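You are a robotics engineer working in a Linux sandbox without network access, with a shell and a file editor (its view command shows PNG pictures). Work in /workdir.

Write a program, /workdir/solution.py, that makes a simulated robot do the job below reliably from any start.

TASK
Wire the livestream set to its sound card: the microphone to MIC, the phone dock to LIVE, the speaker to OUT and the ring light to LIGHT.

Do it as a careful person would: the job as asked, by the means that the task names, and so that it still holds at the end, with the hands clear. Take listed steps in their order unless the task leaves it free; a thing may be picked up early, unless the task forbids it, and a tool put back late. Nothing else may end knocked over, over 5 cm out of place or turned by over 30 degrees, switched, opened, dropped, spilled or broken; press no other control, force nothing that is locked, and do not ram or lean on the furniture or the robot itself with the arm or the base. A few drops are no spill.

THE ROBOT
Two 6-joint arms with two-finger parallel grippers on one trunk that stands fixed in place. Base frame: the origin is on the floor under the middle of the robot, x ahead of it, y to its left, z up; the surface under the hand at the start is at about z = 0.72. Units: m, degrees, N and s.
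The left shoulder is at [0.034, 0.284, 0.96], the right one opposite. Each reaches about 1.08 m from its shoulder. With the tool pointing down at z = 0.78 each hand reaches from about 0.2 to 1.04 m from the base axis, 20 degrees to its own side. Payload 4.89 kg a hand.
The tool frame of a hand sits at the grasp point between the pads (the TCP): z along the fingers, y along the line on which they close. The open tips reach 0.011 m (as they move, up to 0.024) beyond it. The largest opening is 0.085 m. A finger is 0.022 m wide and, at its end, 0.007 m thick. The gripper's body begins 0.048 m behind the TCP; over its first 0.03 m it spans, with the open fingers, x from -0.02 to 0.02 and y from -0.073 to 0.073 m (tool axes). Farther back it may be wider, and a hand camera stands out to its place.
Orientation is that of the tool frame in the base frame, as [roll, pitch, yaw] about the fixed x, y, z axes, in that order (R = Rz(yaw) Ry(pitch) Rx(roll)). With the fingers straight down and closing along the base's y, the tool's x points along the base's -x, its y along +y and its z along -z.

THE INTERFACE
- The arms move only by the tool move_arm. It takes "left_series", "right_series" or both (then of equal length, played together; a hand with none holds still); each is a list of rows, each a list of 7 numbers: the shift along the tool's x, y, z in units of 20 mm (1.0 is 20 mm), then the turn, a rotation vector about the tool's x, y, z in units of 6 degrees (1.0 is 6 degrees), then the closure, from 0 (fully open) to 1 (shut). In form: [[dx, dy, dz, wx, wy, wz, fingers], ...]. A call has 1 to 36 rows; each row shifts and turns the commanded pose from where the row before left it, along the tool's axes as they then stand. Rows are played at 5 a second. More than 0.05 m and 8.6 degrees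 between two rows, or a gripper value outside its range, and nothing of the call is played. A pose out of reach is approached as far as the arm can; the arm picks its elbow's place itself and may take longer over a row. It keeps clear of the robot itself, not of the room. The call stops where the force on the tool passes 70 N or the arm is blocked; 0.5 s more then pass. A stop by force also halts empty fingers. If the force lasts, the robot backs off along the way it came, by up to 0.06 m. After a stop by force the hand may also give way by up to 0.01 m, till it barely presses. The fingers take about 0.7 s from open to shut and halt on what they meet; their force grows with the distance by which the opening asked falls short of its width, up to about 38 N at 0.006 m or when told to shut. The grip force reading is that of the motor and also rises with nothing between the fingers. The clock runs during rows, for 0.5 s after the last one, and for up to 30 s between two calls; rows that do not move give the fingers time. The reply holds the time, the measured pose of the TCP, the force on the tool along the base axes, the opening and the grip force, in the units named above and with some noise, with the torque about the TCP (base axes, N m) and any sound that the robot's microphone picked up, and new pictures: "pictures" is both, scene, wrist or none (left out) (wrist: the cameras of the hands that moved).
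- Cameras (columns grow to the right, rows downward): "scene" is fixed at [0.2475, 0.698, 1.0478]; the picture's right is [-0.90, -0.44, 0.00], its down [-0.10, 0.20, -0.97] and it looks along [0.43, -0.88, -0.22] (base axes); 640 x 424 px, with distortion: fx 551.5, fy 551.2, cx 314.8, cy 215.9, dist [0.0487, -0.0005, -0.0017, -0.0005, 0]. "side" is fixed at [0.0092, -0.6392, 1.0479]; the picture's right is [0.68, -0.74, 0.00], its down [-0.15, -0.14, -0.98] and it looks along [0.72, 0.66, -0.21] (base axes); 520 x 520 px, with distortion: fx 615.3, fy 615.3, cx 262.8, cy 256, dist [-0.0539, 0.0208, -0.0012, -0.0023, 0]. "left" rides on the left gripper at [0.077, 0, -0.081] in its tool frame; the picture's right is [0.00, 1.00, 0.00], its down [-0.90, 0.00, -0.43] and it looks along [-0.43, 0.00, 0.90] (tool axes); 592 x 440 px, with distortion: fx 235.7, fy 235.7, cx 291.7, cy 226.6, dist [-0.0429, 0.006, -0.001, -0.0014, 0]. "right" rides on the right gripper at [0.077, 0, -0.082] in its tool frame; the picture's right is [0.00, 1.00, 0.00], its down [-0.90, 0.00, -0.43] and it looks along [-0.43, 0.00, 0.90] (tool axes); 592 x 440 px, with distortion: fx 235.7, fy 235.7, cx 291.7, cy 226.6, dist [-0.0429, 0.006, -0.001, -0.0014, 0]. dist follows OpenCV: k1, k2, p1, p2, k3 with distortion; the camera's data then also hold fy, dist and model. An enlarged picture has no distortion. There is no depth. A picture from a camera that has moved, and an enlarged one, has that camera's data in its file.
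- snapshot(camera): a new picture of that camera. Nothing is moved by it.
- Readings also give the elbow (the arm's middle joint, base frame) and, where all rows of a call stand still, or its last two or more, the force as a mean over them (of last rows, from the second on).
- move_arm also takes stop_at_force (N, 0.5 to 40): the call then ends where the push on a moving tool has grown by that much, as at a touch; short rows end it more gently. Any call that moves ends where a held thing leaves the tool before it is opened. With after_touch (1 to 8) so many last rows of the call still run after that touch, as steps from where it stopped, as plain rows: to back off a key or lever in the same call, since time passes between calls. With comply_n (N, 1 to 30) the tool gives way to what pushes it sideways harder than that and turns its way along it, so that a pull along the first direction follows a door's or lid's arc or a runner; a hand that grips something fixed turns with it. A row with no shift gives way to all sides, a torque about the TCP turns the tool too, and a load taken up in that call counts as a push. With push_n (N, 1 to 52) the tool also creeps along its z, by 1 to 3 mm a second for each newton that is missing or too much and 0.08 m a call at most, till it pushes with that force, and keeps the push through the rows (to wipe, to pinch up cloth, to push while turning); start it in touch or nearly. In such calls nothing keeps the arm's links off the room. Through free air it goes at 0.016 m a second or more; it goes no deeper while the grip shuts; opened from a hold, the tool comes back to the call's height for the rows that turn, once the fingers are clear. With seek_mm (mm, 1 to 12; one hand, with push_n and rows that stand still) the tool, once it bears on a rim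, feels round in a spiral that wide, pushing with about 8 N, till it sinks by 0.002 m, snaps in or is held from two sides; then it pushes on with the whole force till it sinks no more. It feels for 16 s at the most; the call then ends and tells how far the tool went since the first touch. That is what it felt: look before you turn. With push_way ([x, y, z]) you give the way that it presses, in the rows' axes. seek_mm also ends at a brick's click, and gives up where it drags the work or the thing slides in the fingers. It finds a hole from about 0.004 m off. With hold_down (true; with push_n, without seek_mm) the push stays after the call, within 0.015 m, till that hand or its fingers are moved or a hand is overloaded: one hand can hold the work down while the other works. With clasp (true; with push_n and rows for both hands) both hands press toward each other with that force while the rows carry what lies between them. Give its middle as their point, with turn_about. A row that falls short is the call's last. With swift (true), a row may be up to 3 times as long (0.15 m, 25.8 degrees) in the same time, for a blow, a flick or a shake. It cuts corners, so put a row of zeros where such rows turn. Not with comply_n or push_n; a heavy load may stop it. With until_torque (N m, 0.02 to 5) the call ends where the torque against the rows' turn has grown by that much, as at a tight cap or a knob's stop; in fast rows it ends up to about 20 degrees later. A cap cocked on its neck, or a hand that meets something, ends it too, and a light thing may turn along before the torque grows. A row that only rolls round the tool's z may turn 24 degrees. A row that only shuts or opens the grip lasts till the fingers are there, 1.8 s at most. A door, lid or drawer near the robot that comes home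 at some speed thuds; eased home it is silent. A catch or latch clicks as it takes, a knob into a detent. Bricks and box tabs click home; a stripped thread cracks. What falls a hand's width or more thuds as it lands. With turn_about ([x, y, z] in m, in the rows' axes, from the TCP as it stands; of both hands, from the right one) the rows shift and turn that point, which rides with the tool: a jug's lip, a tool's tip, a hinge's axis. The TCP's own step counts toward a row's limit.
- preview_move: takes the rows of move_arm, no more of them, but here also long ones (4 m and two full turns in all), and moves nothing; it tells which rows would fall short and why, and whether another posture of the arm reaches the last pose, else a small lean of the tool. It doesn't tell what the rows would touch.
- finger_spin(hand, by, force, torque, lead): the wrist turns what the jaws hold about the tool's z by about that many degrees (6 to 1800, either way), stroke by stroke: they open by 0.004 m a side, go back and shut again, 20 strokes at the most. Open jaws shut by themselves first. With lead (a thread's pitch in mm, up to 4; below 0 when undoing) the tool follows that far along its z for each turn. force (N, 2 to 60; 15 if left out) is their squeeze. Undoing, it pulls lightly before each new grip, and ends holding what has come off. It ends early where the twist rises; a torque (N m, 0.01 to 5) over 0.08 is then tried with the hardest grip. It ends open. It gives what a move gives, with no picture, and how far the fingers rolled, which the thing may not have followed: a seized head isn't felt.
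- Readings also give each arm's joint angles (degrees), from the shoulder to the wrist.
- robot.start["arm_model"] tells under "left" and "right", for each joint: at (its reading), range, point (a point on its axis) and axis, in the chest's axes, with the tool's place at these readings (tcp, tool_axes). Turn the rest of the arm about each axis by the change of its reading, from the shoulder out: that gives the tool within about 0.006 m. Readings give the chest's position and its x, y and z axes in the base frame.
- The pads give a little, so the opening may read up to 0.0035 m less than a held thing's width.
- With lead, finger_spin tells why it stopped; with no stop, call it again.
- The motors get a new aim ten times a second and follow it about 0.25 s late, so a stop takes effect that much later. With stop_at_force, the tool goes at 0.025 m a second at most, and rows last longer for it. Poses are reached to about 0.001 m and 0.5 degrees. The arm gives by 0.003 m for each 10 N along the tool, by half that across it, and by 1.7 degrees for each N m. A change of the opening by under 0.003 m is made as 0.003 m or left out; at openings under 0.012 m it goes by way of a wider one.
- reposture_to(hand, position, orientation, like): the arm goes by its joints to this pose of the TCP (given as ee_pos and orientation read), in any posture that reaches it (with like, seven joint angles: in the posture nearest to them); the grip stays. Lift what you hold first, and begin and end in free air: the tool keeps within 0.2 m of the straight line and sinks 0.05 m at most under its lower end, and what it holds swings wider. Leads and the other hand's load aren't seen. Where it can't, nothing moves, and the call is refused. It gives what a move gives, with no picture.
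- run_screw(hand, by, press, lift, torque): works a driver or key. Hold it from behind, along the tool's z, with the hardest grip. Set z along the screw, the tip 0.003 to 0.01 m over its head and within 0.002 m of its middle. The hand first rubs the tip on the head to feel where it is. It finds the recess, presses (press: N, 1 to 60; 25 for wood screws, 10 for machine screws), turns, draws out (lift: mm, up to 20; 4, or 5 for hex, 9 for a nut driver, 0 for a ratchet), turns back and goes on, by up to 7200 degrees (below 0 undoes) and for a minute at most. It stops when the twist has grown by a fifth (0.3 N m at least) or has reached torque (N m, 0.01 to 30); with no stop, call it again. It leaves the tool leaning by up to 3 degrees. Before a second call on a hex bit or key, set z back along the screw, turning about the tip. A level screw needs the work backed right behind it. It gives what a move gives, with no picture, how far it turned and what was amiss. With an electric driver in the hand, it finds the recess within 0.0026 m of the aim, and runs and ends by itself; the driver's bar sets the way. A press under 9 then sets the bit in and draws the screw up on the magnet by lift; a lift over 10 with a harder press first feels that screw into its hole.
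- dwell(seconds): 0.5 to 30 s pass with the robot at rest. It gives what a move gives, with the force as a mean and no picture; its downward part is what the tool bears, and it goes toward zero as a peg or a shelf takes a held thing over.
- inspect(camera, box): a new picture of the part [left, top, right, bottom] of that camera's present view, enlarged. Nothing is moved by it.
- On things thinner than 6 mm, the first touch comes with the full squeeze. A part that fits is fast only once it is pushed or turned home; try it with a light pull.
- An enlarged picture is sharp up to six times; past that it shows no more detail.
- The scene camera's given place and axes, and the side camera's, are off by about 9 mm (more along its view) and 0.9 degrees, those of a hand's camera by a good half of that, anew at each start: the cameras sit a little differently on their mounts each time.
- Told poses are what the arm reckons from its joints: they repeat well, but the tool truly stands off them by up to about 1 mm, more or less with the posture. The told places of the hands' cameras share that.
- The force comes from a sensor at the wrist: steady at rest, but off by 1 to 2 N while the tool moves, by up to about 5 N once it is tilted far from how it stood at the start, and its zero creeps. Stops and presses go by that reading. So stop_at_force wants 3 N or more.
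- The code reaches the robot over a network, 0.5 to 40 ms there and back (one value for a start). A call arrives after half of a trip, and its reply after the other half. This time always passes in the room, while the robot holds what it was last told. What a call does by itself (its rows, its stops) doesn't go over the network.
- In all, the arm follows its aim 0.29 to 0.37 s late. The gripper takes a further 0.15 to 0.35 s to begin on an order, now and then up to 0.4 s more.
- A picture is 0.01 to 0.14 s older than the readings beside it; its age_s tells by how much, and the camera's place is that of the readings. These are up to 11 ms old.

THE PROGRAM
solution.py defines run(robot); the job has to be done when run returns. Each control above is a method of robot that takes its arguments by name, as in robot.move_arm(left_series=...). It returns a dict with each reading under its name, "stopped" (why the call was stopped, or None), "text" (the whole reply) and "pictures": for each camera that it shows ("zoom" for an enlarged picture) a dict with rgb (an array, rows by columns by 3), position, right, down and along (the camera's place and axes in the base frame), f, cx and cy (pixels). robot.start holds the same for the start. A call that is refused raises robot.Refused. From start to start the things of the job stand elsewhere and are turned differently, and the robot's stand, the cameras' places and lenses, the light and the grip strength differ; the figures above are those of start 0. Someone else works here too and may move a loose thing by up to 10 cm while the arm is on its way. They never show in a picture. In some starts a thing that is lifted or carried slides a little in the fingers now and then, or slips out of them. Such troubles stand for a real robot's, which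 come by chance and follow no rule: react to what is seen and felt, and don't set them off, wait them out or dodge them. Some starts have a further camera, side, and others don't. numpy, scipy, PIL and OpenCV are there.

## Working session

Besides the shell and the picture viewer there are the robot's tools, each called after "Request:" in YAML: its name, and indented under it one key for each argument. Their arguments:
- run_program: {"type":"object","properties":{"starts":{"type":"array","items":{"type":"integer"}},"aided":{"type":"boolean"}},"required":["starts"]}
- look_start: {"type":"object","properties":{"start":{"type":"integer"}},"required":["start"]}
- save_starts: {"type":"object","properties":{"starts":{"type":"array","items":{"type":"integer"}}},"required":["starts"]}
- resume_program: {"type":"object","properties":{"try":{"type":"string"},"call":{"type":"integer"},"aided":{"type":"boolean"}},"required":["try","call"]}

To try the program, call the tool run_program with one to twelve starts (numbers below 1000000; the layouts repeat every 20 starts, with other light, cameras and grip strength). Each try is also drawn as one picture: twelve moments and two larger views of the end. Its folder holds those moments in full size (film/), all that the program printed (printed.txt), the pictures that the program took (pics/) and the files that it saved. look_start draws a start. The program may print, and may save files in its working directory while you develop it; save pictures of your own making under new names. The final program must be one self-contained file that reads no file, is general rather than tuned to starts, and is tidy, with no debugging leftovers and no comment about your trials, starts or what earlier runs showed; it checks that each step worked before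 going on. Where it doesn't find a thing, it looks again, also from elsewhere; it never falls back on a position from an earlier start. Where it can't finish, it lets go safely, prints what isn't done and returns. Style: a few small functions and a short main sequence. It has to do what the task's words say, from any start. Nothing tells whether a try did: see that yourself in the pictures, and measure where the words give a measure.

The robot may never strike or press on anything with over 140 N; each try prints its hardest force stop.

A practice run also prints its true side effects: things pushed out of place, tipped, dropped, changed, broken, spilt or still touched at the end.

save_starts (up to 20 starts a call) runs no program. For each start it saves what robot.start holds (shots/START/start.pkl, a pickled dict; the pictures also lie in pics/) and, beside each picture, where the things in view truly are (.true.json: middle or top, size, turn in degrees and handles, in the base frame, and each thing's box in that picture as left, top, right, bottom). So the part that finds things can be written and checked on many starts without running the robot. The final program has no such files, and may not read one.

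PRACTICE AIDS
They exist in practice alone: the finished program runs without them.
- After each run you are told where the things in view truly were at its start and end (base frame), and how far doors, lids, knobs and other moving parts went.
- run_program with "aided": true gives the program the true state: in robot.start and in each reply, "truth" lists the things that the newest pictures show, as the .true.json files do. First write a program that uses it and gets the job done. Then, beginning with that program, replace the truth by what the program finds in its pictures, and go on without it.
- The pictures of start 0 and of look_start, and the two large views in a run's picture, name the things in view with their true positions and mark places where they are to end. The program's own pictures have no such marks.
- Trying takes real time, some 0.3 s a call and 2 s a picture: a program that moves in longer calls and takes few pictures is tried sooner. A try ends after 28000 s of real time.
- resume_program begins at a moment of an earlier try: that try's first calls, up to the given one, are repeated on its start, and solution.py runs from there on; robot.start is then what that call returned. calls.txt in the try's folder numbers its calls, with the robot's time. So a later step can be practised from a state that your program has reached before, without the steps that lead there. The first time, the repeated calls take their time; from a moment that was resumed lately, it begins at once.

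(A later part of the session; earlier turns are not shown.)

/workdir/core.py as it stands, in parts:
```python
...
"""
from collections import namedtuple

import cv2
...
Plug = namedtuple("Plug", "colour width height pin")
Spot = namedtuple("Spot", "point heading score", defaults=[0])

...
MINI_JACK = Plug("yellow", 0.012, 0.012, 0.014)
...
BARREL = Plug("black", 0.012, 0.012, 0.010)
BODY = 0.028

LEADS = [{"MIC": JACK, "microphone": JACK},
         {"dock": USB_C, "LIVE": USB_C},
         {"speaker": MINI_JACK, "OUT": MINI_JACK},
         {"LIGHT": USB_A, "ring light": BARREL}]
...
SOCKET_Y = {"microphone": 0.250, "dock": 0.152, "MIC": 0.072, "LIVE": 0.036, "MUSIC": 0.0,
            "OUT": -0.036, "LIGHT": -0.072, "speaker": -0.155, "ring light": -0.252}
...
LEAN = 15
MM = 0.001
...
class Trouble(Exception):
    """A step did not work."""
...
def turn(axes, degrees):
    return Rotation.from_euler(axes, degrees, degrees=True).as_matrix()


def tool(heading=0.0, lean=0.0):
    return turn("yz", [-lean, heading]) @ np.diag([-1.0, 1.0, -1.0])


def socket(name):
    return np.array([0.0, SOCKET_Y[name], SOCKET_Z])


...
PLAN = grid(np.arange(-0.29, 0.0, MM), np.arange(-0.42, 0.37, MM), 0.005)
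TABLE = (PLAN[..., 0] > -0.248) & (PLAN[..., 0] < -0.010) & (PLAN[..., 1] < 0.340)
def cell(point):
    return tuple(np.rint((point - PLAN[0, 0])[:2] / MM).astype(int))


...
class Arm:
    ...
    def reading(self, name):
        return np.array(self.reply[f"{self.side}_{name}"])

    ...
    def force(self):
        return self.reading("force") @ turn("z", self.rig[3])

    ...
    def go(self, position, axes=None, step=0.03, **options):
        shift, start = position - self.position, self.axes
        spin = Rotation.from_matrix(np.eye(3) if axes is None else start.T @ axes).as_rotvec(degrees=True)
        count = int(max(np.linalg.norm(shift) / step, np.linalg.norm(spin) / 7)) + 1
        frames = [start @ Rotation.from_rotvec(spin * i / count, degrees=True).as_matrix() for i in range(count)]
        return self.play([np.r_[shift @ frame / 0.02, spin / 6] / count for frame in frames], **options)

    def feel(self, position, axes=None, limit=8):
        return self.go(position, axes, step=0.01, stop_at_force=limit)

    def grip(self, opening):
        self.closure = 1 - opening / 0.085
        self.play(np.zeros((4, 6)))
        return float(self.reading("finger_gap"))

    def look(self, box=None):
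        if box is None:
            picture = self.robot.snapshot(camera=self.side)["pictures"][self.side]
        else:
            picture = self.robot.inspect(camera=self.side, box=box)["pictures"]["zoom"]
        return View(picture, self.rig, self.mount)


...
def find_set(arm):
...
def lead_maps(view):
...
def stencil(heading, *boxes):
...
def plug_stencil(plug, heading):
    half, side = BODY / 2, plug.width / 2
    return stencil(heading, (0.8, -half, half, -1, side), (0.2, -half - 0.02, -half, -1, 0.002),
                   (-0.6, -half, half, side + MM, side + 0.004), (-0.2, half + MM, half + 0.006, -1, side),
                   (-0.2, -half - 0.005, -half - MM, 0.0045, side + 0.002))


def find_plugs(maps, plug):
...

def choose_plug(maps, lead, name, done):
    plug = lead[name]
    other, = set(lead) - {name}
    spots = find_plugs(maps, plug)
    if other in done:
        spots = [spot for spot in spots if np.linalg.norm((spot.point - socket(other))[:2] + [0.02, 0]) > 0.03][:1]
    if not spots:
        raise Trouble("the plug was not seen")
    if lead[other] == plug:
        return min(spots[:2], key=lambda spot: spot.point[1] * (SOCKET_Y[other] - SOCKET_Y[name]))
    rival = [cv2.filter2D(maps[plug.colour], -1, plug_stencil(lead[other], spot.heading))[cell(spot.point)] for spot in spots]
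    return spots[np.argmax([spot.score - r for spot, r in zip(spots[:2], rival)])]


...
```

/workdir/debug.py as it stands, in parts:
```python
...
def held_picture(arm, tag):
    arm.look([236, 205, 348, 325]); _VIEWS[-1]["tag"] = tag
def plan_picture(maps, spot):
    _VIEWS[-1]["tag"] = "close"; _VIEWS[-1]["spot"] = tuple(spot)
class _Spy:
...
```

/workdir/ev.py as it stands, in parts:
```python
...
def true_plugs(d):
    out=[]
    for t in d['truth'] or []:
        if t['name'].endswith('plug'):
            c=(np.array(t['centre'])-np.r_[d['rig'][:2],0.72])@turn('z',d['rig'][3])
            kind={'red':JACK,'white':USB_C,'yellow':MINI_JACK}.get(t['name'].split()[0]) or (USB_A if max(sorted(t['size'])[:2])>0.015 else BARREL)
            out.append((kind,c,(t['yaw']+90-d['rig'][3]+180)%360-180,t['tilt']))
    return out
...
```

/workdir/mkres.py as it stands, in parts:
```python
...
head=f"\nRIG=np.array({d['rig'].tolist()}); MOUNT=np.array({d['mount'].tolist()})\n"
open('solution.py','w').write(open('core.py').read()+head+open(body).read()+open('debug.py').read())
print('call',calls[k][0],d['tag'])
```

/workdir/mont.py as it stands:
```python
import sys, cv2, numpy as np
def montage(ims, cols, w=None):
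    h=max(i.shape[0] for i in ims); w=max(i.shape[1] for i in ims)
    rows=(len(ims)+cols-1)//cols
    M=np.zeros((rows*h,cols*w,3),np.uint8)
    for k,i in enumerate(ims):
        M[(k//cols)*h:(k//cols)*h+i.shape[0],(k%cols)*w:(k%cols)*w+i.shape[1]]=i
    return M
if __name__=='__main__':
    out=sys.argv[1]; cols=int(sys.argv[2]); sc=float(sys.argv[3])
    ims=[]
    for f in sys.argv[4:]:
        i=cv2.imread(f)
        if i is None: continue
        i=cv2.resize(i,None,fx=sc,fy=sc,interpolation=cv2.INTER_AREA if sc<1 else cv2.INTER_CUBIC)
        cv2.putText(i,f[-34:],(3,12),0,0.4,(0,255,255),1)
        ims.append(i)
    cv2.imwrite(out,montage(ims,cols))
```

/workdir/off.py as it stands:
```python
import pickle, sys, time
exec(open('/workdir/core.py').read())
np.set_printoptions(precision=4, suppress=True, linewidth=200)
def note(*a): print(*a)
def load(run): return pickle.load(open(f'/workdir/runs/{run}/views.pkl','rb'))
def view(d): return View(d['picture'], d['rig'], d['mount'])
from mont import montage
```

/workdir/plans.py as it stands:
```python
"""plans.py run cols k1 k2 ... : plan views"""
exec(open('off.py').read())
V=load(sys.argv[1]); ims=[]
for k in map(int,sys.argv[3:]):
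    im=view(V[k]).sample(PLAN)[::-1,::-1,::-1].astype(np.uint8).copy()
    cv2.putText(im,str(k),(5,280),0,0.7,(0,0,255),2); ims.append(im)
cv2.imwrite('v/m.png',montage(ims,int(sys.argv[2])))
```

```bash
cd /workdir && cp core.py core_v2.py && python3 - <<'E'
s=open('core.py').read()
s=s.replace('Spot = namedtuple("Spot", "point heading score", defaults=[0])','Spot = namedtuple("Spot", "point heading score")\nHold = namedtuple("Hold", "point heading width play")')
a=s.index("def choose_plug(")
s=s[:a]+'''def choose_plug(maps, spots, lead, name):
    plug = lead[name]
    other, = set(lead) - {name}
    if lead[other] == plug:
        return min(spots, key=lambda spot: spot.point[1] * (SOCKET_Y[other] - SOCKET_Y[name]))
    return max(spots, key=lambda spot: spot.score - cv2.filter2D(
        maps[plug.colour], -1, plug_stencil(lead[other], spot.heading))[cell(spot.point)])


def cables(cover):
    _, labels, boxes, _ = cv2.connectedComponentsWithStats((cover > 0.5).astype(np.uint8))
    return cover * (labels > 0) * (np.hypot(boxes[:, 2], boxes[:, 3]) > 40)[labels]


def arch_distance(maps, done):
    zone = np.zeros(TABLE.shape, np.uint8)
    for lead in LEADS:
        if done.issuperset(lead):
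            ends = [cell(socket(name)) for name in lead]
            cable = np.argwhere(cables(maps[lead[min(lead)].colour]))
            cable = cable[np.abs(cable[:, 1] - np.mean(ends, 0)[1]) < 130]
            cv2.fillConvexPoly(zone, cv2.convexHull(np.vstack([cable, ends])[:, ::-1].astype(np.int32)), 1)
    return cv2.distanceTransform(1 - zone, cv2.DIST_L2, 3) * MM


def finger_room(maps, done, colour, heading, width, play):
    """Where on the plan the fingers can come down around something this wide and meet nothing else."""
    inner, outer = width / 2 + MM, width / 2 + play + 0.009
    others = sum(cover for name, cover in maps.items() if name != colour)
    load = cv2.filter2D(others, -1, stencil(heading, (1, -0.013, 0.013, inner, outer)))
    load += cv2.filter2D(maps[colour], -1, stencil(heading, (1, -0.013, 0.013, inner + 0.003, outer)))
    reach = max(0.02, 0.085 * abs(np.sin(np.radians(heading))))
    return (load < 0.015) & (arch_distance(maps, done) > 0.025) & (PLAN[..., 0] < -reach)


def plug_hold(maps, done, plug, spot):
    if abs(spot.heading) > 85:
        return None
    for play in (0.0055, 0.0035):
        room = finger_room(maps, done, plug.colour, spot.heading, plug.width, play)
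        for shift in (-0.004, -0.007, -0.001, -0.010, 0.002):
            point = spot.point + turn("z", spot.heading) @ [shift, 0, 0]
            if room[cell(point)]:
                return Hold(point, spot.heading, plug.width, play)
    return None


def cable_hold(maps, done, plug, spot):
    behind = spot.point - turn("z", spot.heading) @ [0.035, 0, 0]
    holds = []
    for heading in range(-80, 90, 10):
        line = cv2.filter2D(cables(maps[plug.colour]), -1, stencil(heading, (1, -0.012, 0.012, -1, 0.0015)))
        fits = (line > 0.6) & finger_room(maps, done, plug.colour, heading, CABLE, 0.006)
        cost = np.where(fits, np.linalg.norm(PLAN - behind, axis=-1) - 0.02 * line, 1)
        holds.append((cost.min(), heading, np.unravel_index(cost.argmin(), cost.shape)))
    cost, heading, at = min(holds)
    if cost > 0.15:
        raise Trouble("no free stretch of cable")
    return Hold(PLAN[at] * [1, 1, 0], heading, CABLE, 0.006)


def free_shift(maps, done, lead, spot, spots):
    """The least shift that takes a plug to a bare part of the table and keeps its whole lead on it."""
    colour = lead[min(lead)].colour
    others = sum(cover for name, cover in maps.items() if name != colour)
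    taken = cv2.blur(others, (3, 3)) > 0.5
    elbow_room = np.minimum(cv2.distanceTransform((~taken).astype(np.uint8), cv2.DIST_L2, 3) * MM,
                            arch_distance(maps, done) - 0.01)
    shifts = (PLAN - spot.point) * [1, 1, 0]
    fits = (PLAN[..., 0] > -0.19) & (PLAN[..., 0] < -0.07) & (np.linalg.norm(shifts, axis=-1) > 0.02)
    for end in spots:
        fits &= (shifts[..., 0] >= min(0, -0.2 - end.point[0])) & (np.abs(shifts[..., 1] + end.point[1]) < 0.32)
    for name in done.intersection(lead):
        fits &= np.linalg.norm(PLAN - socket(name), axis=-1) < 0.21
    cost = (np.linalg.norm(shifts * [1, 1.5, 0], axis=-1) + 2 * shifts[..., 0].clip(0)
            + 10 * (0.032 - elbow_room).clip(0) + 10 * ~fits)
    return shifts[np.unravel_index(cost.argmin(), cost.shape)]


def survey(arm, y=None):
    arm.go(np.r_[arm.position[:2], max(arm.position[2], 0.1)])
    if y is None:
        arm.go([-0.11, -0.03, 0.25], tool())
        return lead_maps(arm.look())
    arm.go([-0.083, y, 0.2], tool())
    return lead_maps(arm.look([126, 0, 458, 248]))


# ---------------------------------------------------------------- handling leads

def take(arm, hold):
    axes = tool(hold.heading, LEAN)
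    heel = hold.point + turn("z", hold.heading) @ [-0.011, 0, MM]
    position = heel - axes @ [0.011, 0, 0.024]
    arm.closure = 1 - (hold.width + 2 * hold.play) / 0.085
    arm.go(position + 0.07 * Z - 0.03 * X * (hold.point[0] > -0.06), axes)
    arm.go(position + 0.045 * Z)
    if not arm.feel(position + 0.002 * Z, axes, 4):
        raise Trouble("something is in the fingers' way")
    arm.go(position, axes)
    gap = arm.grip(0)
    note("  took", gap, arm.position - position, arm.force)
    if abs(gap - hold.width) > 0.0017:
        raise Trouble(f"the fingers closed to {gap:.4f} m instead of {hold.width} m")
    return position


def let_go(arm):
    arm.grip(min(0.085, float(arm.reading("finger_gap")) + 0.008))
    arm.feel(arm.position - 0.05 * arm.axes[:, 2])


def drag(arm, hold, shift, swing):
    note("  drag", hold.point, hold.heading, "by", shift, swing)
    position = take(arm, hold)
    axes = tool(np.clip(hold.heading + swing, -85, 85), LEAN)
    path = [(0.006 * Z, None), (shift * X + 0.006 * Z, None), (shift + 0.006 * Z, axes), (shift + MM * Z, axes)]
    all(arm.feel(position + offset, axes, 6) for offset, axes in path)
    let_go(arm)


def push_home(arm, deepest):
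    """Pushes straight in, step by step, and takes the load off again; true if the plug snapped in."""
    rest, home, trace = arm.force[0], False, []
    for _ in range(30):
        moved = arm.go(arm.position + 0.0025 * X)
        push = rest - arm.force[0]
        home |= "snap" in arm.reply["text"]
        trace.append(f"{(arm.position[0] - deepest + 0.006) * 1000:.1f}:{push:.0f}" + "!" * ("snap" in arm.reply["text"]))
        if not moved or push > (12 if home else 45) or arm.position[0] > deepest:
            break
    note("  push", *trace[-11:], arm.force, "SNAP" if home else "FAIL")
    for _ in range(6):
        if rest - arm.force[0] > 3:
            arm.go(arm.position - (rest - arm.force[0]) / 7000 * X)
    return home


def insert(arm, name, plug, tip):
    axes = tool(0, LEAN)
    mouth = socket(name) - axes @ tip
    over = mouth - 0.008 * X + 0.025 * Z
    path = [(np.r_[arm.position[:2], over[2]], None), (over, axes), (mouth - 0.008 * X, axes)]
    if not all(arm.feel(*pose) for pose in path):
        raise Trouble("the lead caught on the way")
    arm.go(mouth - 0.004 * X, axes)
    held_picture(arm, "pre")
    if not push_home(arm, mouth[0] + plug.pin + 0.006):
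        arm.go(mouth - 0.012 * X, step=0.005)
        raise Trouble("the plug did not go in")


def put_back(arm, position):
    if arm.reading("finger_gap") > 0.002:
        height = max(arm.position[2], 0.08)
        path = [np.r_[arm.position[:2], height], np.r_[position[:2], height], position + MM * Z]
        all(arm.feel(point, limit=6) for point in path)


def plug_in(arm, name, lead, done):
    plug = lead[name]
    maps = survey(arm)
    spots = find_plugs(maps, plug)
    for seated in done.intersection(lead):
        spots = [spot for spot in spots if np.linalg.norm((spot.point - socket(seated))[:2] + [0.02, 0]) > 0.03][:1]
    if not spots:
        raise Trouble("the plug was not seen")
    rough = choose_plug(maps, spots[:2], lead, name)
    near = survey(arm, rough.point[1])
    close = [spot for spot in find_plugs(near, plug) if np.linalg.norm(spot.point - rough.point) < 0.02]
    if not close:
        raise Trouble("the plug was not seen from close by")
    spot = close[0]
    plan_picture(near, spot)
    hold = plug_hold(near, done, plug, spot)
    if hold is None:
        swing = np.clip(spot.heading, -45, 45) - spot.heading
        drag(arm, cable_hold(near, done, plug, spot), free_shift(maps, done, lead, spot, spots[:2]), swing)
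        return
    note("  hold", *hold)
    position = take(arm, hold)
    held_picture(arm, "took")
    tip = spot.point + turn("z", spot.heading) @ [BODY / 2 + plug.pin, 0, plug.height / 2]
    try:
        insert(arm, name, plug, (tip - arm.position) @ arm.axes * [1, 0, 1])
    except Trouble:
        put_back(arm, position)
        raise
    done.add(name)
    let_go(arm)


def run(robot):
    spare, arm = Arm(robot, "left"), Arm(robot, "right")
    spare.go(np.r_[spare.position[:2], 1.12])
    spare.go([0.35, 0.55, 1.12])
    find_set(arm)
    done = set()
    for lead in LEADS:
        for name in lead:
            for _ in range(7):
                if name not in done:
                    try:
                        note(name)
                        plug_in(arm, name, lead, done)
                    except Trouble as trouble:
                        note("  TROUBLE", trouble, arm.reply["stopped"])
                        let_go(arm)
    survey(arm)
    print("not done:", [name for lead in LEADS for name in lead if name not in done])
'''
s=s.replace("BODY = 0.028\n","BODY = 0.028\nCABLE = 0.003\n")
open('core.py','w').write(s)
E
cat > t1.py <<'E'
exec(open('off.py').read())
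def note(*a): pass
V=load('012_start26')
done={'MIC','microphone','dock','LIVE'}
for k in range(28,52,2):
    maps=lead_maps(view(V[k])); near=lead_maps(view(V[k+1]))
    spots=find_plugs(maps,MINI_JACK)[:2]
    t=time.time()
    out=[]
    for sp in find_plugs(near,MINI_JACK)[:2]:
        h=plug_hold(near,done,MINI_JACK,sp)
        out.append((sp.point[:2],int(sp.heading),round(float(sp.score),2), None if h is None else (round(float((h.point-sp.point)@turn('z',sp.heading)[:,0]*1000)),h.play)))
    print(k,*out, cable_hold(near,done,MINI_JACK,sp)[:2], free_shift(maps,done,LEADS[2],sp,spots), round(time.time()-t,1))
E
python3 t1.py 2>&1 | sed 's/array//g'
```

```text
28 (([-0.104, -0.029]), -85, 0.87, None) (([-0.098, -0.007]), -15, 0.75, None) (([-0.132,  0.002,  0.   ]), -20) [-0.031  0.022  0.   ] 1.4
30 (([-0.149, -0.012]), -115, 0.98, None) (([-0.112, -0.009]), -45, 0.97, (-4, 0.0055)) (([-0.15 ,  0.029,  0.   ]), -40) [-0.02  0.    0.  ] 1.3
32 (([-0.148, -0.014]), -105, 0.85, None) (([-0.127, -0.004]), -40, 0.76, None) (([-0.157,  0.021,  0.   ]), -40) [-0.02  0.    0.  ] 1.3
34 (([-0.184, -0.008]), -120, 0.87, None) (([-0.165,  0.006]), -65, 0.82, None) (([-0.18 ,  0.038,  0.   ]), -70) [-0.016  0.012  0.   ] 1.3
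36 (([-0.203, -0.016]), -130, 0.87, None) (([-0.181, -0.012]), -75, 0.84, None) (([-0.192,  0.026,  0.   ]), -70) [ 0.   -0.02  0.  ] 1.2
38 (([-0.206,  0.01 ]), -140, 0.93, None) (([-0.18,  0.01]), -75, 0.83, None) (([-0.19 ,  0.048,  0.   ]), -80) [ 0.   -0.02  0.  ] 1.4
40 (([-0.2 ,  0.03]), -140, 0.92, None) (([-0.174,  0.029]), -75, 0.83, None) (([-0.184,  0.067,  0.   ]), -70) [0.   0.02 0.  ] 1.4
42 (([-0.198,  0.018]), -85, 0.85, None) (([-0.217,  0.032]), -150, 0.77, None) (([-0.183,  0.052,  0.   ]), 30) [0.027 0.    0.   ] 1.4
44 (([-0.181,  0.009]), -85, 0.84, None) (([-0.2  ,  0.023]), -150, 0.77, None) (([-0.165,  0.043,  0.   ]), 30) [0.01  0.026 0.   ] 1.3
46 (([-0.201,  0.004]), -150, 0.91, None) (([-0.177, -0.008]), -85, 0.84, (2, 0.0035)) (([-0.183,  0.035,  0.   ]), -80) [0.    0.038 0.   ] 1.3
48 (([-0.199, -0.016]), -145, 0.93, None) (([-0.178, -0.007]), -85, 0.74, None) (([-0.181,  0.027,  0.   ]), -80) [ 0.    -0.022  0.   ] 1.3
50 (([-0.222, -0.014]), -150, 0.93, None) (([-0.199, -0.007]), -85, 0.78, None) (([-0.201,  0.027,  0.   ]), -80) [0.009 0.018 0.   ] 1.3
```

```bash
cd /workdir && python3 - <<'E'
s=open('core.py').read()
s=s.replace("from collections import namedtuple\n","from collections import Counter, namedtuple\nfrom itertools import product\n")
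a=s.index("def choose_plug("); b=s.index("def cables(")
s=s[:a]+'''def loose_plugs(maps, lead, done):
    """The lead's loose plugs in view, each under the name of the socket that it belongs in."""
    names = [name for name in lead if name not in done]
    seated = [socket(name) * Y - 0.02 * X for name in lead if name in done]
    options = [[(name, spot) for spot in find_plugs(maps, lead[name])
                if all(np.linalg.norm(spot.point - point) > 0.03 for point in seated)] for name in names]
    pairings = [[option] for option in sum(options, [])]
    pairings += [pair for pair in product(*options) if np.linalg.norm(pair[0][1].point - pair[-1][1].point) > 0.015]
    return dict(max(pairings, default=[], key=lambda pairing: sum(
        spot.score + spot.point[1] * SOCKET_Y[name] for name, spot in pairing)))


def filled_sockets(view, maps):
    """The sockets from which a lead of the right colour stands out."""
    filled = set()
    for lead in LEADS:
        for name, plug in lead.items():
            ray = socket(name) - 0.042 * X - view.position
            i, j = cell(view.position + ray * (PLAN[0, 0, 2] - view.position[2]) / ray[2])
            share = maps[plug.colour][i - 8:i + 8, j - 7:j + 8].max(1).mean()
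            if share > 0.5:
                filled.add(name)
    return filled


'''+s[b:]
s=s.replace('''        arm.go([-0.11, -0.03, 0.25], tool())
        return lead_maps(arm.look())
    arm.go([-0.083, y, 0.2], tool())
    return lead_maps(arm.look([126, 0, 458, 248]))''','''        arm.go([-0.11, -0.03, 0.25], tool())
        return arm.look()
    arm.go([-0.083, y, 0.2], tool())
    return arm.look([126, 0, 458, 248])''')
a=s.index("def plug_in(")
s=s[:a]+'''def plug_in(arm, name, plug, spot, hold):
    note("  hold", name, *hold)
    position = take(arm, hold)
    held_picture(arm, "took")
    tip = spot.point + turn("z", spot.heading) @ [BODY / 2 + plug.pin, 0, plug.height / 2]
    try:
        insert(arm, name, plug, (tip - arm.position) @ arm.axes * [1, 0, 1])
    except Trouble:
        put_back(arm, position)
        raise


def look_closer(arm, maps, lead, done):
    rough = [spot.point[1] for spot in loose_plugs(maps, lead, done).values()]
    for y in ([np.mean(rough)] if rough else []) + [0.2, 0.0, -0.2, -0.33]:
        near = lead_maps(survey(arm, y))
        spots = loose_plugs(near, lead, done)
        if spots:
            return near, spots
    raise Trouble("no loose plug was seen")


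def work_on(arm, maps, lead, done, stuck):
    """Plugs in one end of the lead, or else pulls an end to where the fingers can get at it."""
    near, spots = look_closer(arm, maps, lead, done)
    plan_picture(near, spots)
    for name, spot in spots.items():
        hold = None if stuck else plug_hold(near, done, lead[name], spot)
        if hold:
            plug_in(arm, name, lead[name], spot, hold)
            done.add(name)
            return
    name, spot = next(iter(spots.items()))
    swing = np.clip(spot.heading, -45, 45) - spot.heading
    drag(arm, cable_hold(near, done, lead[name], spot), free_shift(maps, done, lead, spot, spots.values()), swing)


def wire_all(arm, done):
    tries, failures = Counter(), 0
    while True:
        view = survey(arm)
        maps = lead_maps(view)
        note("filled but not done:", filled_sockets(view, maps) - done, "lost:", done - filled_sockets(view, maps)) if filled_sockets(view, maps) != done else 0
        done &= filled_sockets(view, maps)
        pending = [i for i, lead in enumerate(LEADS) if not done.issuperset(lead) and tries[i] < 14]
        if not pending:
            return
        tries[pending[0]] += 1
        try:
            work_on(arm, maps, LEADS[pending[0]], done, stuck=failures % 3 == 2)
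            failures = 0
        except Trouble as trouble:
            note("  TROUBLE", trouble, arm.reply["stopped"])
            failures += 1
        let_go(arm)


def run(robot):
    spare, arm = Arm(robot, "left"), Arm(robot, "right")
    spare.go(np.r_[spare.position[:2], 1.12])
    spare.go([0.35, 0.55, 1.12])
    find_set(arm)
    done = set()
    wire_all(arm, done)
    print("not done:", [name for lead in LEADS for name in lead if name not in done])
'''
s=s.replace('''    all(arm.feel(position + offset, axes, 6) for offset, axes in path)
    let_go(arm)
''','''    all(arm.feel(position + offset, axes, 6) for offset, axes in path)
''')
open('core.py','w').write(s)
d=open('debug.py').read()
d=d.replace('_VIEWS[-1]["spot"] = tuple(spot)','note("  sees", {k: (v.point[:2].round(3).tolist(), int(v.heading), round(float(v.score), 2)) for k, v in spot.items()})')
open('debug.py','w').write(d)
E
cat > t1.py <<'E'
exec(open('ev.py').read().split("def stats")[0])
for run in ('012_start21','012_start23','012_start25','012_start26','012_start28','012_start29'):
    V=load(run); bad=0; n=0
    for k,d in enumerate(V):
        if abs(d['position'][2]-0.25)<0.005 and abs(d['position'][0]+0.11)<0.005 and (k%4==0 or k%4==1 or k==len(V)-1):
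            v=view(d); f=filled_sockets(v,lead_maps(v)); n+=1
            T={min(SOCKET_Y,key=lambda n:abs(SOCKET_Y[n]-t[1][1])) for t in true_plugs(d) if t[1][2]>0.03}
            if f!=T: print(run,k,'extra',f-T,'missed',T-f)
    print(run,n)
E
python3 t1.py
```

```text
012_start21 4
012_start23 9
012_start25 10
012_start26 13
012_start28 7
012_start29 14
```

```bash
cd /workdir && cat core.py debug.py > solution.py
```

```text
(no output)
```

Request:
run_program:
  starts: [26,29,25,31,33,35]
  aided: true

```text
start 26: the program ran to its end; ended at 603 s after 433 calls; force stops 0; side effects: none; picture: runs/014_start26/film.png
truly, at the start (base frame, m): red lead middle [0.586, 0.27, 0.723]; red plug middle [0.695, 0.278, 0.727], turned -111.0 degrees; red plug middle [0.662, 0.192, 0.727], turned -111.0 degrees; white lead middle [0.567, -0.056, 0.724]; white plug middle [0.652, -0.005, 0.725], turned -87.0 degrees; white plug middle [0.657, -0.097, 0.725], turned -88.0 degrees; yellow lead middle [0.545, -0.05, 0.726]; yellow plug middle [0.615, -0.045, 0.726], turned 112.0 degrees; yellow plug middle [0.619, -0.104, 0.732], turned 36.0 degrees; black lead middle [0.513, -0.186, 0.723]; black plug middle [0.607, -0.19, 0.725], turned -126.0 degrees; black plug middle [0.568, -0.277, 0.726], turned -124.0 degrees; shadow drum middle [0.62, -0.455, 0.759], turned -90.0 degrees; green lantern roof middle [0.755, -0.555, 0.741], turned -90.0 degrees; electric candle middle [0.575, -0.54, 0.762], turned -90.0 degrees; sweets tray leaflet middle [0.934, -0.45, 0.853], turned 90.0 degrees
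truly, at the end (base frame, m): red lead middle [0.655, 0.151, 0.745]; red plug middle [0.743, 0.24, 0.756], turned -90.0 degrees; red plug middle [0.742, 0.062, 0.756], turned -90.0 degrees; white lead middle [0.618, 0.107, 0.734]; white plug middle [0.731, 0.142, 0.756], turned -90.0 degrees; white plug middle [0.64, -0.007, 0.725], turned -146.0 degrees; yellow lead middle [0.647, -0.105, 0.743]; yellow plug middle [0.734, -0.046, 0.756], turned -90.0 degrees; yellow plug middle [0.734, -0.165, 0.756], turned 90.0 degrees; black lead middle [0.654, -0.17, 0.753]; black plug middle [0.732, -0.082, 0.756], turned -89.0 degrees; black plug middle [0.733, -0.262, 0.756], turned -90.0 degrees; phin leaflet middle [0.934, -0.01, 0.853], turned 90.0 degrees
not done: ['LIVE']

start 29: the program ran to its end; ended at 493 s after 378 calls; force stops 0; side effects: none; picture: runs/014_start29/film.png
truly, at the start (base frame, m): red lead middle [0.374, -0.193, 0.723]; red plug middle [0.356, -0.086, 0.727], turned -15.0 degrees; red plug middle [0.444, -0.11, 0.727], turned -15.0 degrees; white lead middle [0.685, -0.166, 0.724]; white plug middle [0.605, -0.109, 0.725], turned 26.0 degrees; white plug middle [0.688, -0.067, 0.725], turned 26.0 degrees; yellow lead middle [0.681, -0.098, 0.723]; yellow plug middle [0.622, -0.015, 0.726], turned 9.0 degrees; yellow plug middle [0.713, -0.002, 0.726], turned 9.0 degrees; black lead middle [0.844, -0.114, 0.723]; black plug middle [0.805, -0.022, 0.725], turned -5.0 degrees; black plug middle [0.896, -0.029, 0.726], turned -4.0 degrees; phin leaflet middle [0.61, 0.234, 0.853], turned -180.0 degrees; gold phin cup middle [0.455, 0.405, 0.75], turned -180.0 degrees; blue phin lid middle [0.34, 0.39, 0.737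], turned -180.0 degrees
truly, at the end (base frame, m): red lead middle [0.449, -0.044, 0.744]; red plug middle [0.36, 0.043, 0.756], turned 0.0 degrees; red plug middle [0.538, 0.043, 0.756], turned 0.0 degrees; white lead middle [0.519, -0.053, 0.744]; white plug middle [0.458, 0.031, 0.756], turned 0.0 degrees; white plug middle [0.574, 0.031, 0.756], turned 0.0 degrees; yellow lead middle [0.705, -0.053, 0.744]; yellow plug middle [0.646, 0.035, 0.756], turned 0.0 degrees; yellow plug middle [0.765, 0.035, 0.756], turned 0.0 degrees; black lead middle [0.772, -0.045, 0.747]; black plug middle [0.682, 0.032, 0.756], turned 1.0 degrees; black plug middle [0.862, 0.033, 0.756], turned 0.0 degrees; phin leaflet middle [0.61, 0.234, 0.853], turned -180.0 degrees; blue phin lid middle [0.34, 0.39, 0.737], turned -180.0 degrees; gold phin cup middle [0.455, 0.405, 0.75], turned -180.0 degrees
not done: []

start 25: the program ran to its end; ended at 413 s after 326 calls; force stops 0; side effects: none; picture: runs/014_start25/film.png
truly, at the start (base frame, m): red lead middle [0.562, 0.256, 0.723]; red plug middle [0.671, 0.248, 0.727], turned -119.0 degrees; red plug middle [0.626, 0.168, 0.727], turned -119.0 degrees; white lead middle [0.507, 0.011, 0.722]; white plug middle [0.545, 0.093, 0.725], turned -62.0 degrees; white plug middle [0.622, 0.008, 0.725], turned -72.0 degrees; yellow lead middle [0.539, 0.014, 0.724]; yellow plug middle [0.647, 0.043, 0.726], turned -96.0 degrees; yellow plug middle [0.611, -0.04, 0.726], turned -91.0 degrees; black lead middle [0.618, -0.315, 0.723]; black plug middle [0.688, -0.244, 0.725], turned -73.0 degrees; black plug middle [0.716, -0.332, 0.726], turned -72.0 degrees; shadow drum middle [0.62, -0.455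, 0.759], turned -90.0 degrees
truly, at the end (base frame, m): red lead middle [0.655, 0.151, 0.745]; red plug middle [0.743, 0.24, 0.756], turned -90.0 degrees; red plug middle [0.742, 0.062, 0.756], turned -90.0 degrees; white lead middle [0.646, 0.084, 0.746]; white plug middle [0.731, 0.142, 0.756], turned -90.0 degrees; white plug middle [0.731, 0.026, 0.756], turned -90.0 degrees; yellow lead middle [0.646, -0.106, 0.744]; yellow plug middle [0.735, -0.046, 0.756], turned -90.0 degrees; yellow plug middle [0.734, -0.165, 0.756], turned -90.0 degrees; black lead middle [0.655, -0.171, 0.748]; black plug middle [0.732, -0.082, 0.756], turned -89.0 degrees; black plug middle [0.733, -0.262, 0.756], turned -90.0 degrees; phin leaflet middle [0.934, -0.01, 0.853], turned 90.0 degrees
not done: []

start 31: the program ran to its end; ended at 710 s after 537 calls; force stops 0; side effects: none; picture: runs/014_start31/film.png
truly, at the start (base frame, m): red lead middle [0.585, 0.189, 0.723]; red plug middle [0.683, 0.236, 0.727], turned -90.0 degrees; red plug middle [0.684, 0.144, 0.727], turned -90.0 degrees; white lead middle [0.605, 0.066, 0.724]; white plug middle [0.692, 0.114, 0.725], turned -89.0 degrees; white plug middle [0.692, 0.022, 0.725], turned -89.0 degrees; yellow lead middle [0.554, 0.017, 0.723]; yellow plug middle [0.648, 0.058, 0.726], turned -93.0 degrees; yellow plug middle [0.643, -0.034, 0.726], turned -93.0 degrees; black lead middle [0.598, -0.15, 0.723]; black plug middle [0.698, -0.153, 0.725], turned -120.0 degrees; black plug middle [0.652, -0.233, 0.726], turned -120.0 degrees; shadow drum middle [0.62, -0.455, 0.759], turned -90.0 degrees; sweets tray leaflet middle [0.934, -0.45, 0.853], turned 90.0 degrees; electric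 candle middle [0.575, -0.54, 0.762], turned -90.0 degrees; green lantern roof middle [0.755, -0.555, 0.741], turned -90.0 degrees
truly, at the end (base frame, m): red lead middle [0.68, 0.156, 0.788]; red plug middle [0.743, 0.24, 0.756], turned -89.0 degrees; red plug middle [0.742, 0.062, 0.756], turned -90.0 degrees; white lead middle [0.65, 0.104, 0.747]; white plug middle [0.731, 0.142, 0.756], turned -90.0 degrees; white plug middle [0.729, 0.029, 0.756], turned -101.0 degrees; yellow lead middle [0.646, -0.105, 0.744]; yellow plug middle [0.734, -0.046, 0.756], turned -90.0 degrees; yellow plug middle [0.734, -0.165, 0.756], turned -90.0 degrees; black lead middle [0.655, -0.169, 0.749]; black plug middle [0.732, -0.082, 0.756], turned -90.0 degrees; black plug middle [0.731, -0.262, 0.756], turned -91.0 degrees; phin leaflet middle [0.934, -0.01, 0.853], turned 90.0 degrees
not done: ['LIVE']

start 33: the program ran to its end; ended at 771 s after 539 calls; force stops 0; side effects: none; picture: runs/014_start33/film.png
truly, at the start (base frame, m): red lead middle [0.496, 0.136, 0.725]; red plug middle [0.594, 0.185, 0.727], turned -87.0 degrees; red plug middle [0.596, 0.096, 0.727], turned -87.0 degrees; white lead middle [0.603, 0.039, 0.723]; white plug middle [0.68, 0.101, 0.725], turned -78.0 degrees; white plug middle [0.696, 0.011, 0.725], turned -79.0 degrees; yellow lead middle [0.53, 0.081, 0.724]; yellow plug middle [0.619, 0.13, 0.726], turned -87.0 degrees; yellow plug middle [0.622, 0.038, 0.726], turned -88.0 degrees; black lead middle [0.533, -0.216, 0.723]; black plug middle [0.586, -0.131, 0.725], turned -60.0 degrees; black plug middle [0.633, -0.21, 0.726], turned -60.0 degrees; shadow drum middle [0.62, -0.405, 0.759],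 turned -90.0 degrees
truly, at the end (base frame, m): red lead middle [0.658, 0.2, 0.741]; red plug middle [0.742, 0.29, 0.756], turned -90.0 degrees; red plug middle [0.743, 0.112, 0.756], turned -90.0 degrees; white lead middle [0.646, 0.134, 0.747]; white plug middle [0.731, 0.192, 0.756], turned -90.0 degrees; white plug middle [0.731, 0.076, 0.756], turned -90.0 degrees; yellow lead middle [0.647, -0.056, 0.743]; yellow plug middle [0.735, 0.004, 0.756], turned -90.0 degrees; yellow plug middle [0.735, -0.115, 0.756], turned -90.0 degrees; black lead middle [0.655, -0.121, 0.748]; black plug middle [0.732, -0.032, 0.756], turned -89.0 degrees; black plug middle [0.733, -0.212, 0.756], turned -90.0 degrees; phin leaflet middle [0.934, 0.04, 0.853], turned 90.0 degrees
not done: ['LIGHT', 'ring light']

start 35: the program ran to its end; ended at 415 s after 315 calls; force stops 0; side effects: none; picture: runs/014_start35/film.png
truly, at the start (base frame, m): red lead middle [0.57, 0.134, 0.723]; red plug middle [0.674, 0.167, 0.727], turned -98.0 degrees; red plug middle [0.661, 0.076, 0.727], turned -98.0 degrees; white lead middle [0.556, -0.061, 0.724]; white plug middle [0.634, -0.001, 0.725], turned -81.0 degrees; white plug middle [0.649, -0.092, 0.725], turned -81.0 degrees; yellow lead middle [0.587, -0.097, 0.723]; yellow plug middle [0.679, -0.053, 0.726], turned -91.0 degrees; yellow plug middle [0.677, -0.145, 0.726], turned -91.0 degrees; black lead middle [0.471, -0.223, 0.719]; black plug middle [0.54, -0.152, 0.725], turned -72.0 degrees; black plug middle [0.569, -0.238, 0.726], turned -72.0 degrees; shadow drum middle [0.62, -0.455, 0.759], turned -90.0 degrees
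truly, at the end (base frame, m): red lead middle [0.655, 0.151, 0.744]; red plug middle [0.743, 0.24, 0.756], turned -90.0 degrees; red plug middle [0.742, 0.062, 0.756], turned -90.0 degrees; white lead middle [0.646, 0.084, 0.746]; white plug middle [0.731, 0.142, 0.756], turned -90.0 degrees; white plug middle [0.731, 0.026, 0.756], turned -90.0 degrees; yellow lead middle [0.647, -0.106, 0.744]; yellow plug middle [0.735, -0.046, 0.756], turned -90.0 degrees; yellow plug middle [0.735, -0.165, 0.756], turned -90.0 degrees; black lead middle [0.655, -0.171, 0.748]; black plug middle [0.732, -0.082, 0.756], turned -89.0 degrees; black plug middle [0.733, -0.262, 0.756], turned -90.0 degrees; phin leaflet middle [0.934, -0.01, 0.853], turned 90.0 degrees
not done: []
```

```bash
cd /workdir; cat > lg.sh <<'E'
#!/bin/bash
grep -v "  plug \|calibrated\|  took" runs/$1/log.txt | sed -e "s/stopped in row \([0-9]*\) (right hand): the force on the tool changed.*/FEEL row \1/; s/  */ /g; s/0\.\([0-9]\)/.\1/g; s/'//g" | cut -c1-${2:-150}
E
./lg.sh 014_start26 140; echo; grep -h "push" runs/014_start{29,25,35}/log.txt | sed 's/  */ /g; s/\[[^]]*\] \([SF]\)/\1/' | awk '{print $(NF-5),$(NF-4),$(NF-3),$(NF-2),$(NF-1),$NF}' | paste - - 
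```

```text
[ 14] sees {MIC: ([-.092, .207], -20, .95), microphone: ([-.06, .294], -20, .95)}
[ 14] hold MIC [-.0958 .2084 0. ] -20 .015 .0055
[ 16] push -17.8:4 -16.6:7 -13.6:5 -11.0:6 -1.3:11 -9.6:15 -8.6:20 -7.9:25 -3.6:20 -.8:18 1.5:20! [-19.8985 -4.0074 3.9 ] SNAP
[ 18] sees {microphone: ([-.076, .243], 45, .94)}
[ 18] hold microphone [-.0788 .2402 0. ] 45 .015 .0055
[ 20] push -19.0:0 -16.8:3 -14.7:3 -11.7:3 -1.1:5 -8.7:8 -6.8:10 -4.0:10 -1.5:10 .4:10 2.4:13! [-13.3983 -4.605 2.4 ] SNAP
[ 22] sees {dock: ([-.09, .006], 5, .92), LIVE: ([-.084, -.088], 0, .85)}
[ 22] hold dock [-.094 .0057 0. ] 5 .014 .0055
[ 24] push -8.7:-1 -6.4:-1 -3.6:1 -2.7:4 -1.6:10 -1.2:15 .8:16 3.8:14! [-14.999 -2.6056 1.9 ] SNAP
[ 26] sees {LIVE: ([-.088, -.07], 115, .75)}
[ 26] TROUBLE no free stretch of cable None
[ 28] sees {LIVE: ([-.088, -.07], 115, .75)}
[ 28] TROUBLE no free stretch of cable None
[ 30] sees {LIVE: ([-.088, -.07], 115, .75)}
[ 30] TROUBLE no free stretch of cable None
[ 32] sees {LIVE: ([-.088, -.07], 115, .76)}
[ 32] TROUBLE no free stretch of cable None
[ 34] sees {LIVE: ([-.088, -.07], 115, .74)}
[ 34] TROUBLE no free stretch of cable None
[ 36] sees {LIVE: ([-.088, -.07], 115, .74)}
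[ 36] TROUBLE no free stretch of cable None
[ 38] sees {LIVE: ([-.088, -.07], 115, .76)}
[ 38] TROUBLE no free stretch of cable None
[ 40] sees {LIVE: ([-.088, -.07], 115, .75)}
[ 40] TROUBLE no free stretch of cable None
[ 42] sees {LIVE: ([-.087, -.072], -60, .74)}
[ 42] drag [-.133 .078 0. ] 70 by [0. .102 0. ] 15
[ 44] sees {LIVE: ([-.117, .025], -60, .84)}
[ 44] drag [-.169 .116 0. ] -70 by [-.014 -.019 0. ] 15
[ 46] sees {LIVE: ([-.138, .047], -65, .79)}
[ 46] drag [-.171 .113 0. ] -60 by [ 0. -.033 0. ] 20
[ 48] sees {LIVE: ([-.118, .025], -55, .8)}
[ 48] drag [-.16 .085 0. ] -60 by [ 0. -.022 0. ] 10
[ 50] sees {LIVE: ([-.108, .012], -45, .85)}
[ 50] drag [-.154 .065 0. ] -60 by [ 0. -.025 0. ] 0
[ 52] sees {speaker: ([-.084, .02], 0, .81), OUT: ([-.1, .037], 65, .71)}
[ 52] drag [-.125 -.011 0. ] 60 by [-.009 .018 0. ] 0
[ 54] sees {speaker: ([-.091, .036], -5, .83), OUT: ([-.106, .055], 60, .79)}
[ 54] hold speaker [-.089 .0358 0. ] -5 .012 .0035
[ 56] push -15.2:-0 -13.1:-0 -11.0:-1 -9.0:1 -7.1:5 -4.6:5 -3.4:8 -2.3:13 -.3:13 2.1:15! [-15.9995 -1.406 .4 ] SNAP
[ 58] sees {OUT: ([-.103, .038], 55, .94)}
[ 58] hold OUT [-.1019 .0396 0. ] 55 .012 .0055
[ 60] push -15.9:-0 -13.1:0 -1.7:0 -8.8:2 -6.9:6 -4.9:4 -3.4:9 -2.6:12 .2:13 1.8:15! [-16.1992 -2.2061 2.6 ] SNAP
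[ 62] sees {LIGHT: ([-.138, -.177], -35, .95), ring light: ([-.178, -.264], -35, .92)}
[ 62] hold LIGHT [-.1413 -.1747 0. ] -35 .017 .0055
[ 64] push -11.5:-0 -9.4:1 -7.2:4 -6.2:7 -4.8:10 -2.3:10 -.2:12! -.2:19 [-2.1997 -.9075 2.7 ] SNAP
[ 66] sees {ring light: ([-.167, -.249], -85, .93)}
[ 66] hold ring light [-.1673 -.245 0. ] -85 .012 .0055
[ 68] push -11.5:0 -8.7:1 -7.2:2 -5.3:6 -3.7:9 -1.3:8 .1:9! .3:19 [-19.7988 -3.1074 2.8 ] SNAP
[ 69] VERDICT r:microphone(1) r:MIC(0) w:dock(-11) w:LOOSE[-102 3 5] y:OUT(-8) y:speaker(-8) b:LIGHT(-10) b:ring light(-9)

-9.8:16 -6.2:15 -3.6:15 -1.3:15 0.6:17! SNAP	-6.6:15 -4.7:17 -3.0:20 -1.2:21 1.7:21! SNAP
-2.9:8 -2.6:15 -0.8:16 1.1:17 3.0:21! SNAP	-3.9:34 -3.0:38 -1.3:41 0.1:44 1.3:49 FAIL
-4.4:5 -3.6:12 -3.4:19 -1.0:18 2.1:15! SNAP	-5.5:8 -4.4:13 -3.8:17 -2.6:22 1.0:19! SNAP
-4.9:6 -3.8:8 -1.0:9! 0.6:10 0.7:16 SNAP	-8.3:11 -6.1:12 -4.8:16 -3.7:20 0.1:14! SNAP
-6.4:6 -4.3:9 -3.2:12 -0.2:11! 1.0:14 SNAP	-9.9:16 -7.3:16 -4.8:16 -2.4:16 0.2:16! SNAP
-7.0:15 -4.5:15 -1.5:15 0.1:15 2.4:18! SNAP	-6.6:2 -5.9:9 -5.5:14 -2.9:13 -0.1:12! SNAP
-4.0:3 -3.0:9 -2.3:13 0.2:11 1.8:14! SNAP	-9.1:4 -7.3:7 -6.5:10 -5.1:15 -2.5:13! SNAP
-5.5:7 -4.1:12 -3.0:17 -1.4:17 1.1:16! SNAP	-6.6:7 -5.8:13 -4.5:15 -3.1:18 0.5:14! SNAP
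-6.4:9 -4.4:10 -3.6:16 -2.5:21 1.5:16! SNAP	-9.2:13 -6.8:15 -4.6:15 -1.5:14 1.1:15! SNAP
-5.1:10 -3.2:11 -0.4:10 1.3:11! 1.4:20 SNAP	-2.1:5 -1.2:9 -0.2:13 3.5:10! 3.6:17 SNAP
-3.7:4 -2.7:8 -1.6:14 -0.4:15 2.5:13! SNAP	-6.4:3 -5.4:8 -4.2:12 -1.9:11 0.9:13! SNAP
-5.0:6 -3.5:12 -2.9:14 0.7:11! 1.4:17 SNAP	-7.5:12 -6.2:15 -4.9:19 -4.7:25 -0.6:20! SNAP
-5.1:5 -3.8:8 -2.1:9 0.7:9! 0.9:17 SNAP	
```

```bash
cd /workdir && ./lg.sh 014_start31 140 | sed -n 4,60p | uniq -f2 | cut -c1-130; echo; ./lg.sh 014_start33 140 | tail -n +22 | uniq -f2 | head -14;  python3 plans.py 014_start26 2 20 24 25 43 && python3 mont.py v/m.png 1 1 v/m.png
```

```text
[ 18] sees {microphone: ([-.071, .237], 40, .91)}
[ 18] hold microphone [-.0741 .2344 0. ] 40 .015 .0055
[ 20] push -17.8:2 -16.3:8 -14.0:6 -11.1:6 -9.9:8 -9.3:13 -8.3:19 -7.6:23 -2.8:18 -.6:19 2.6:17! [-17.2006 -2.0951 .6 ] SNAP
[ 22] sees {dock: ([-.051, .124], 0, .94), LIVE: ([-.05, .031], 0, .91)}
[ 22] hold LIVE [-.054 .031 0. ] 0 .014 .0055
[ 24] push -7.5:1 -5.2:0 -3.3:2 -2.2:6 -.4:10 1.0:11 3.3:14! [-13.6004 -1.2961 2. ] SNAP
[ 26] sees {dock: ([-.05, .124], 0, .89)}
[ 26] drag [-.134 .114 0. ] 20 by [-.094 -.018 0. ] 0
[ 26] stop in call 150 FEEL row 9
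[ 26] stop in call 152 FEEL row 6
[ 27] filled but not done: set() lost: {LIVE}
[ 28] sees {dock: ([-.125, .118], 30, .92)}
[ 28] hold dock [-.1337 .113 0. ] 30 .014 .0055
[ 30] push -7.4:0 -6.1:2 -4.6:5 -3.6:11 -2.5:17 .5:14! [-13.6008 -2.8961 1. ] SNAP
[ 31] filled but not done: {LIVE} lost: set()
[ 36] TROUBLE no loose plug was seen None
[ 37] filled but not done: {LIVE} lost: set()
[ 41] TROUBLE no loose plug was seen None
[ 42] filled but not done: {LIVE} lost: set()
[ 46] TROUBLE no loose plug was seen None
[ 59] filled but not done: {LIVE} lost: set()
[ 63] TROUBLE no loose plug was seen None
[ 74] filled but not done: {LIVE} lost: set()
[ 78] TROUBLE no loose plug was seen None
[ 79] filled but not done: {LIVE} lost: set()
[ 84] TROUBLE no loose plug was seen None
[ 85] filled but not done: {LIVE} lost: set()
[ 89] TROUBLE no loose plug was seen None
[ 90] filled but not done: {LIVE} lost: set()
[ 91] sees {speaker: ([-.106, -.023], -5, .89), OUT: ([-.113, .069], -5, .68)}
[ 91] drag [-.141 -.021 0. ] 0 by [-.02 0. 0. ] 0
[ 92] filled but not done: {LIVE} lost: set()
[ 93] sees {speaker: ([-.126, -.021], 0, .93), OUT: ([-.102, .068], -5, .68)}
[ 93] hold speaker [-.13 -.021 0. ] 0 .012 .0055
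[ 95] push -15.7:-0 -13.2:-1 -1.9:3 -9.5:5 -7.2:5 -5.9:8 -5.0:13 -3.8:17 -.4:15! [-13.9004 -1.396 -.3 ] SNAP
[ 97] sees {OUT: ([-.101, .03], 60, .93)}
[ 97] hold OUT [-.103 .0265 0. ] 60 .012 .0055
[ 99] push -16.0:-0 -13.0:0 -1.8:2 -9.3:6 -7.1:5 -5.8:8 -4.7:13 -3.5:17 -.3:15! [-13.7005 -1.6961 .6 ] SNAP
[100] filled but not done: {LIVE} lost: set()
[101] sees {LIGHT: ([-.049, -.14], -30, .75), ring light: ([-.093, -.221], -30, .88)}
[101] hold ring light [-.0965 -.219 0. ] -30 .012 .0055
[103] push -11.9:0 -9.1:0 -7.4:2 -5.7:6 -4.2:11 -3.1:14 -.4:12! [-11.4003 -1.0967 1.1 ] SNAP
[104] filled but not done: {LIVE} lost: set()
[105] sees {LIGHT: ([-.025, -.143], 5, .71)}
[105] drag [-.124 -.163 0. ] 20 by [-.049 -.063 0. ] 0
[106] filled but not done: {LIVE} lost: set()
[107] sees {LIGHT: ([-.101, -.188], 25, .92)}
[107] hold LIGHT [-.1046 -.1897 0. ] 25 .017 .0055
[109] push -1.8:0 -9.0:2 -7.8:6 -7.2:12 -5.6:16 -4.4:19 -.3:15! [-14.4008 -2.8959 2.5 ] SNAP
[110] VERDICT r:microphone(1) r:MIC(-0) w:dock(-11) w:LIVE(-13) y:OUT(-8) y:speaker(-8) b:LIGHT(-10) b:ring light(-11)

[ 40] push -15.8:1 -13.4:1 -1.8:2 -9.4:3 -6.8:4 -5.4:6 -3.8:10 -1.3:10 .4:12! [-11.497 1.5228 1.6 ] SNAP
[ 42] sees {LIGHT: ([-.16, -.173], 30, .93), ring light: ([-.113, -.252], 30, .83)}
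[ 42] hold LIGHT [-.1635 -.175 0. ] 30 .017 .0055
[ 44] push -11.4:1 -9.2:3 -7.6:7 -6.9:12 -5.4:15 -4.3:18 -4.2:25 -.2:20! [-19.5041 -2.0614 2.5 ] SNAP
[ 46] sees {ring light: ([-.101, -.243], -55, .85)}
[ 46] hold ring light [-.1067 -.2348 0. ] -55 .012 .0055
[ 48] push -12.0:0 -9.8:1 -7.8:6 -5.6:6 -4.3:10 -2.9:11 .0:12! .6:19 [-18.6984 .837 3.6 ] SNAP
[ 49] filled but not done: set() lost: {ring light}
[ 53] TROUBLE no loose plug was seen None
[ 54] filled but not done: set() lost: {LIGHT}
[ 58] TROUBLE no loose plug was seen None
[ 59] filled but not done: {LIGHT} lost: set()
[ 63] TROUBLE no loose plug was seen None
[ 64] filled but not done: {LIGHT} lost: set()
```

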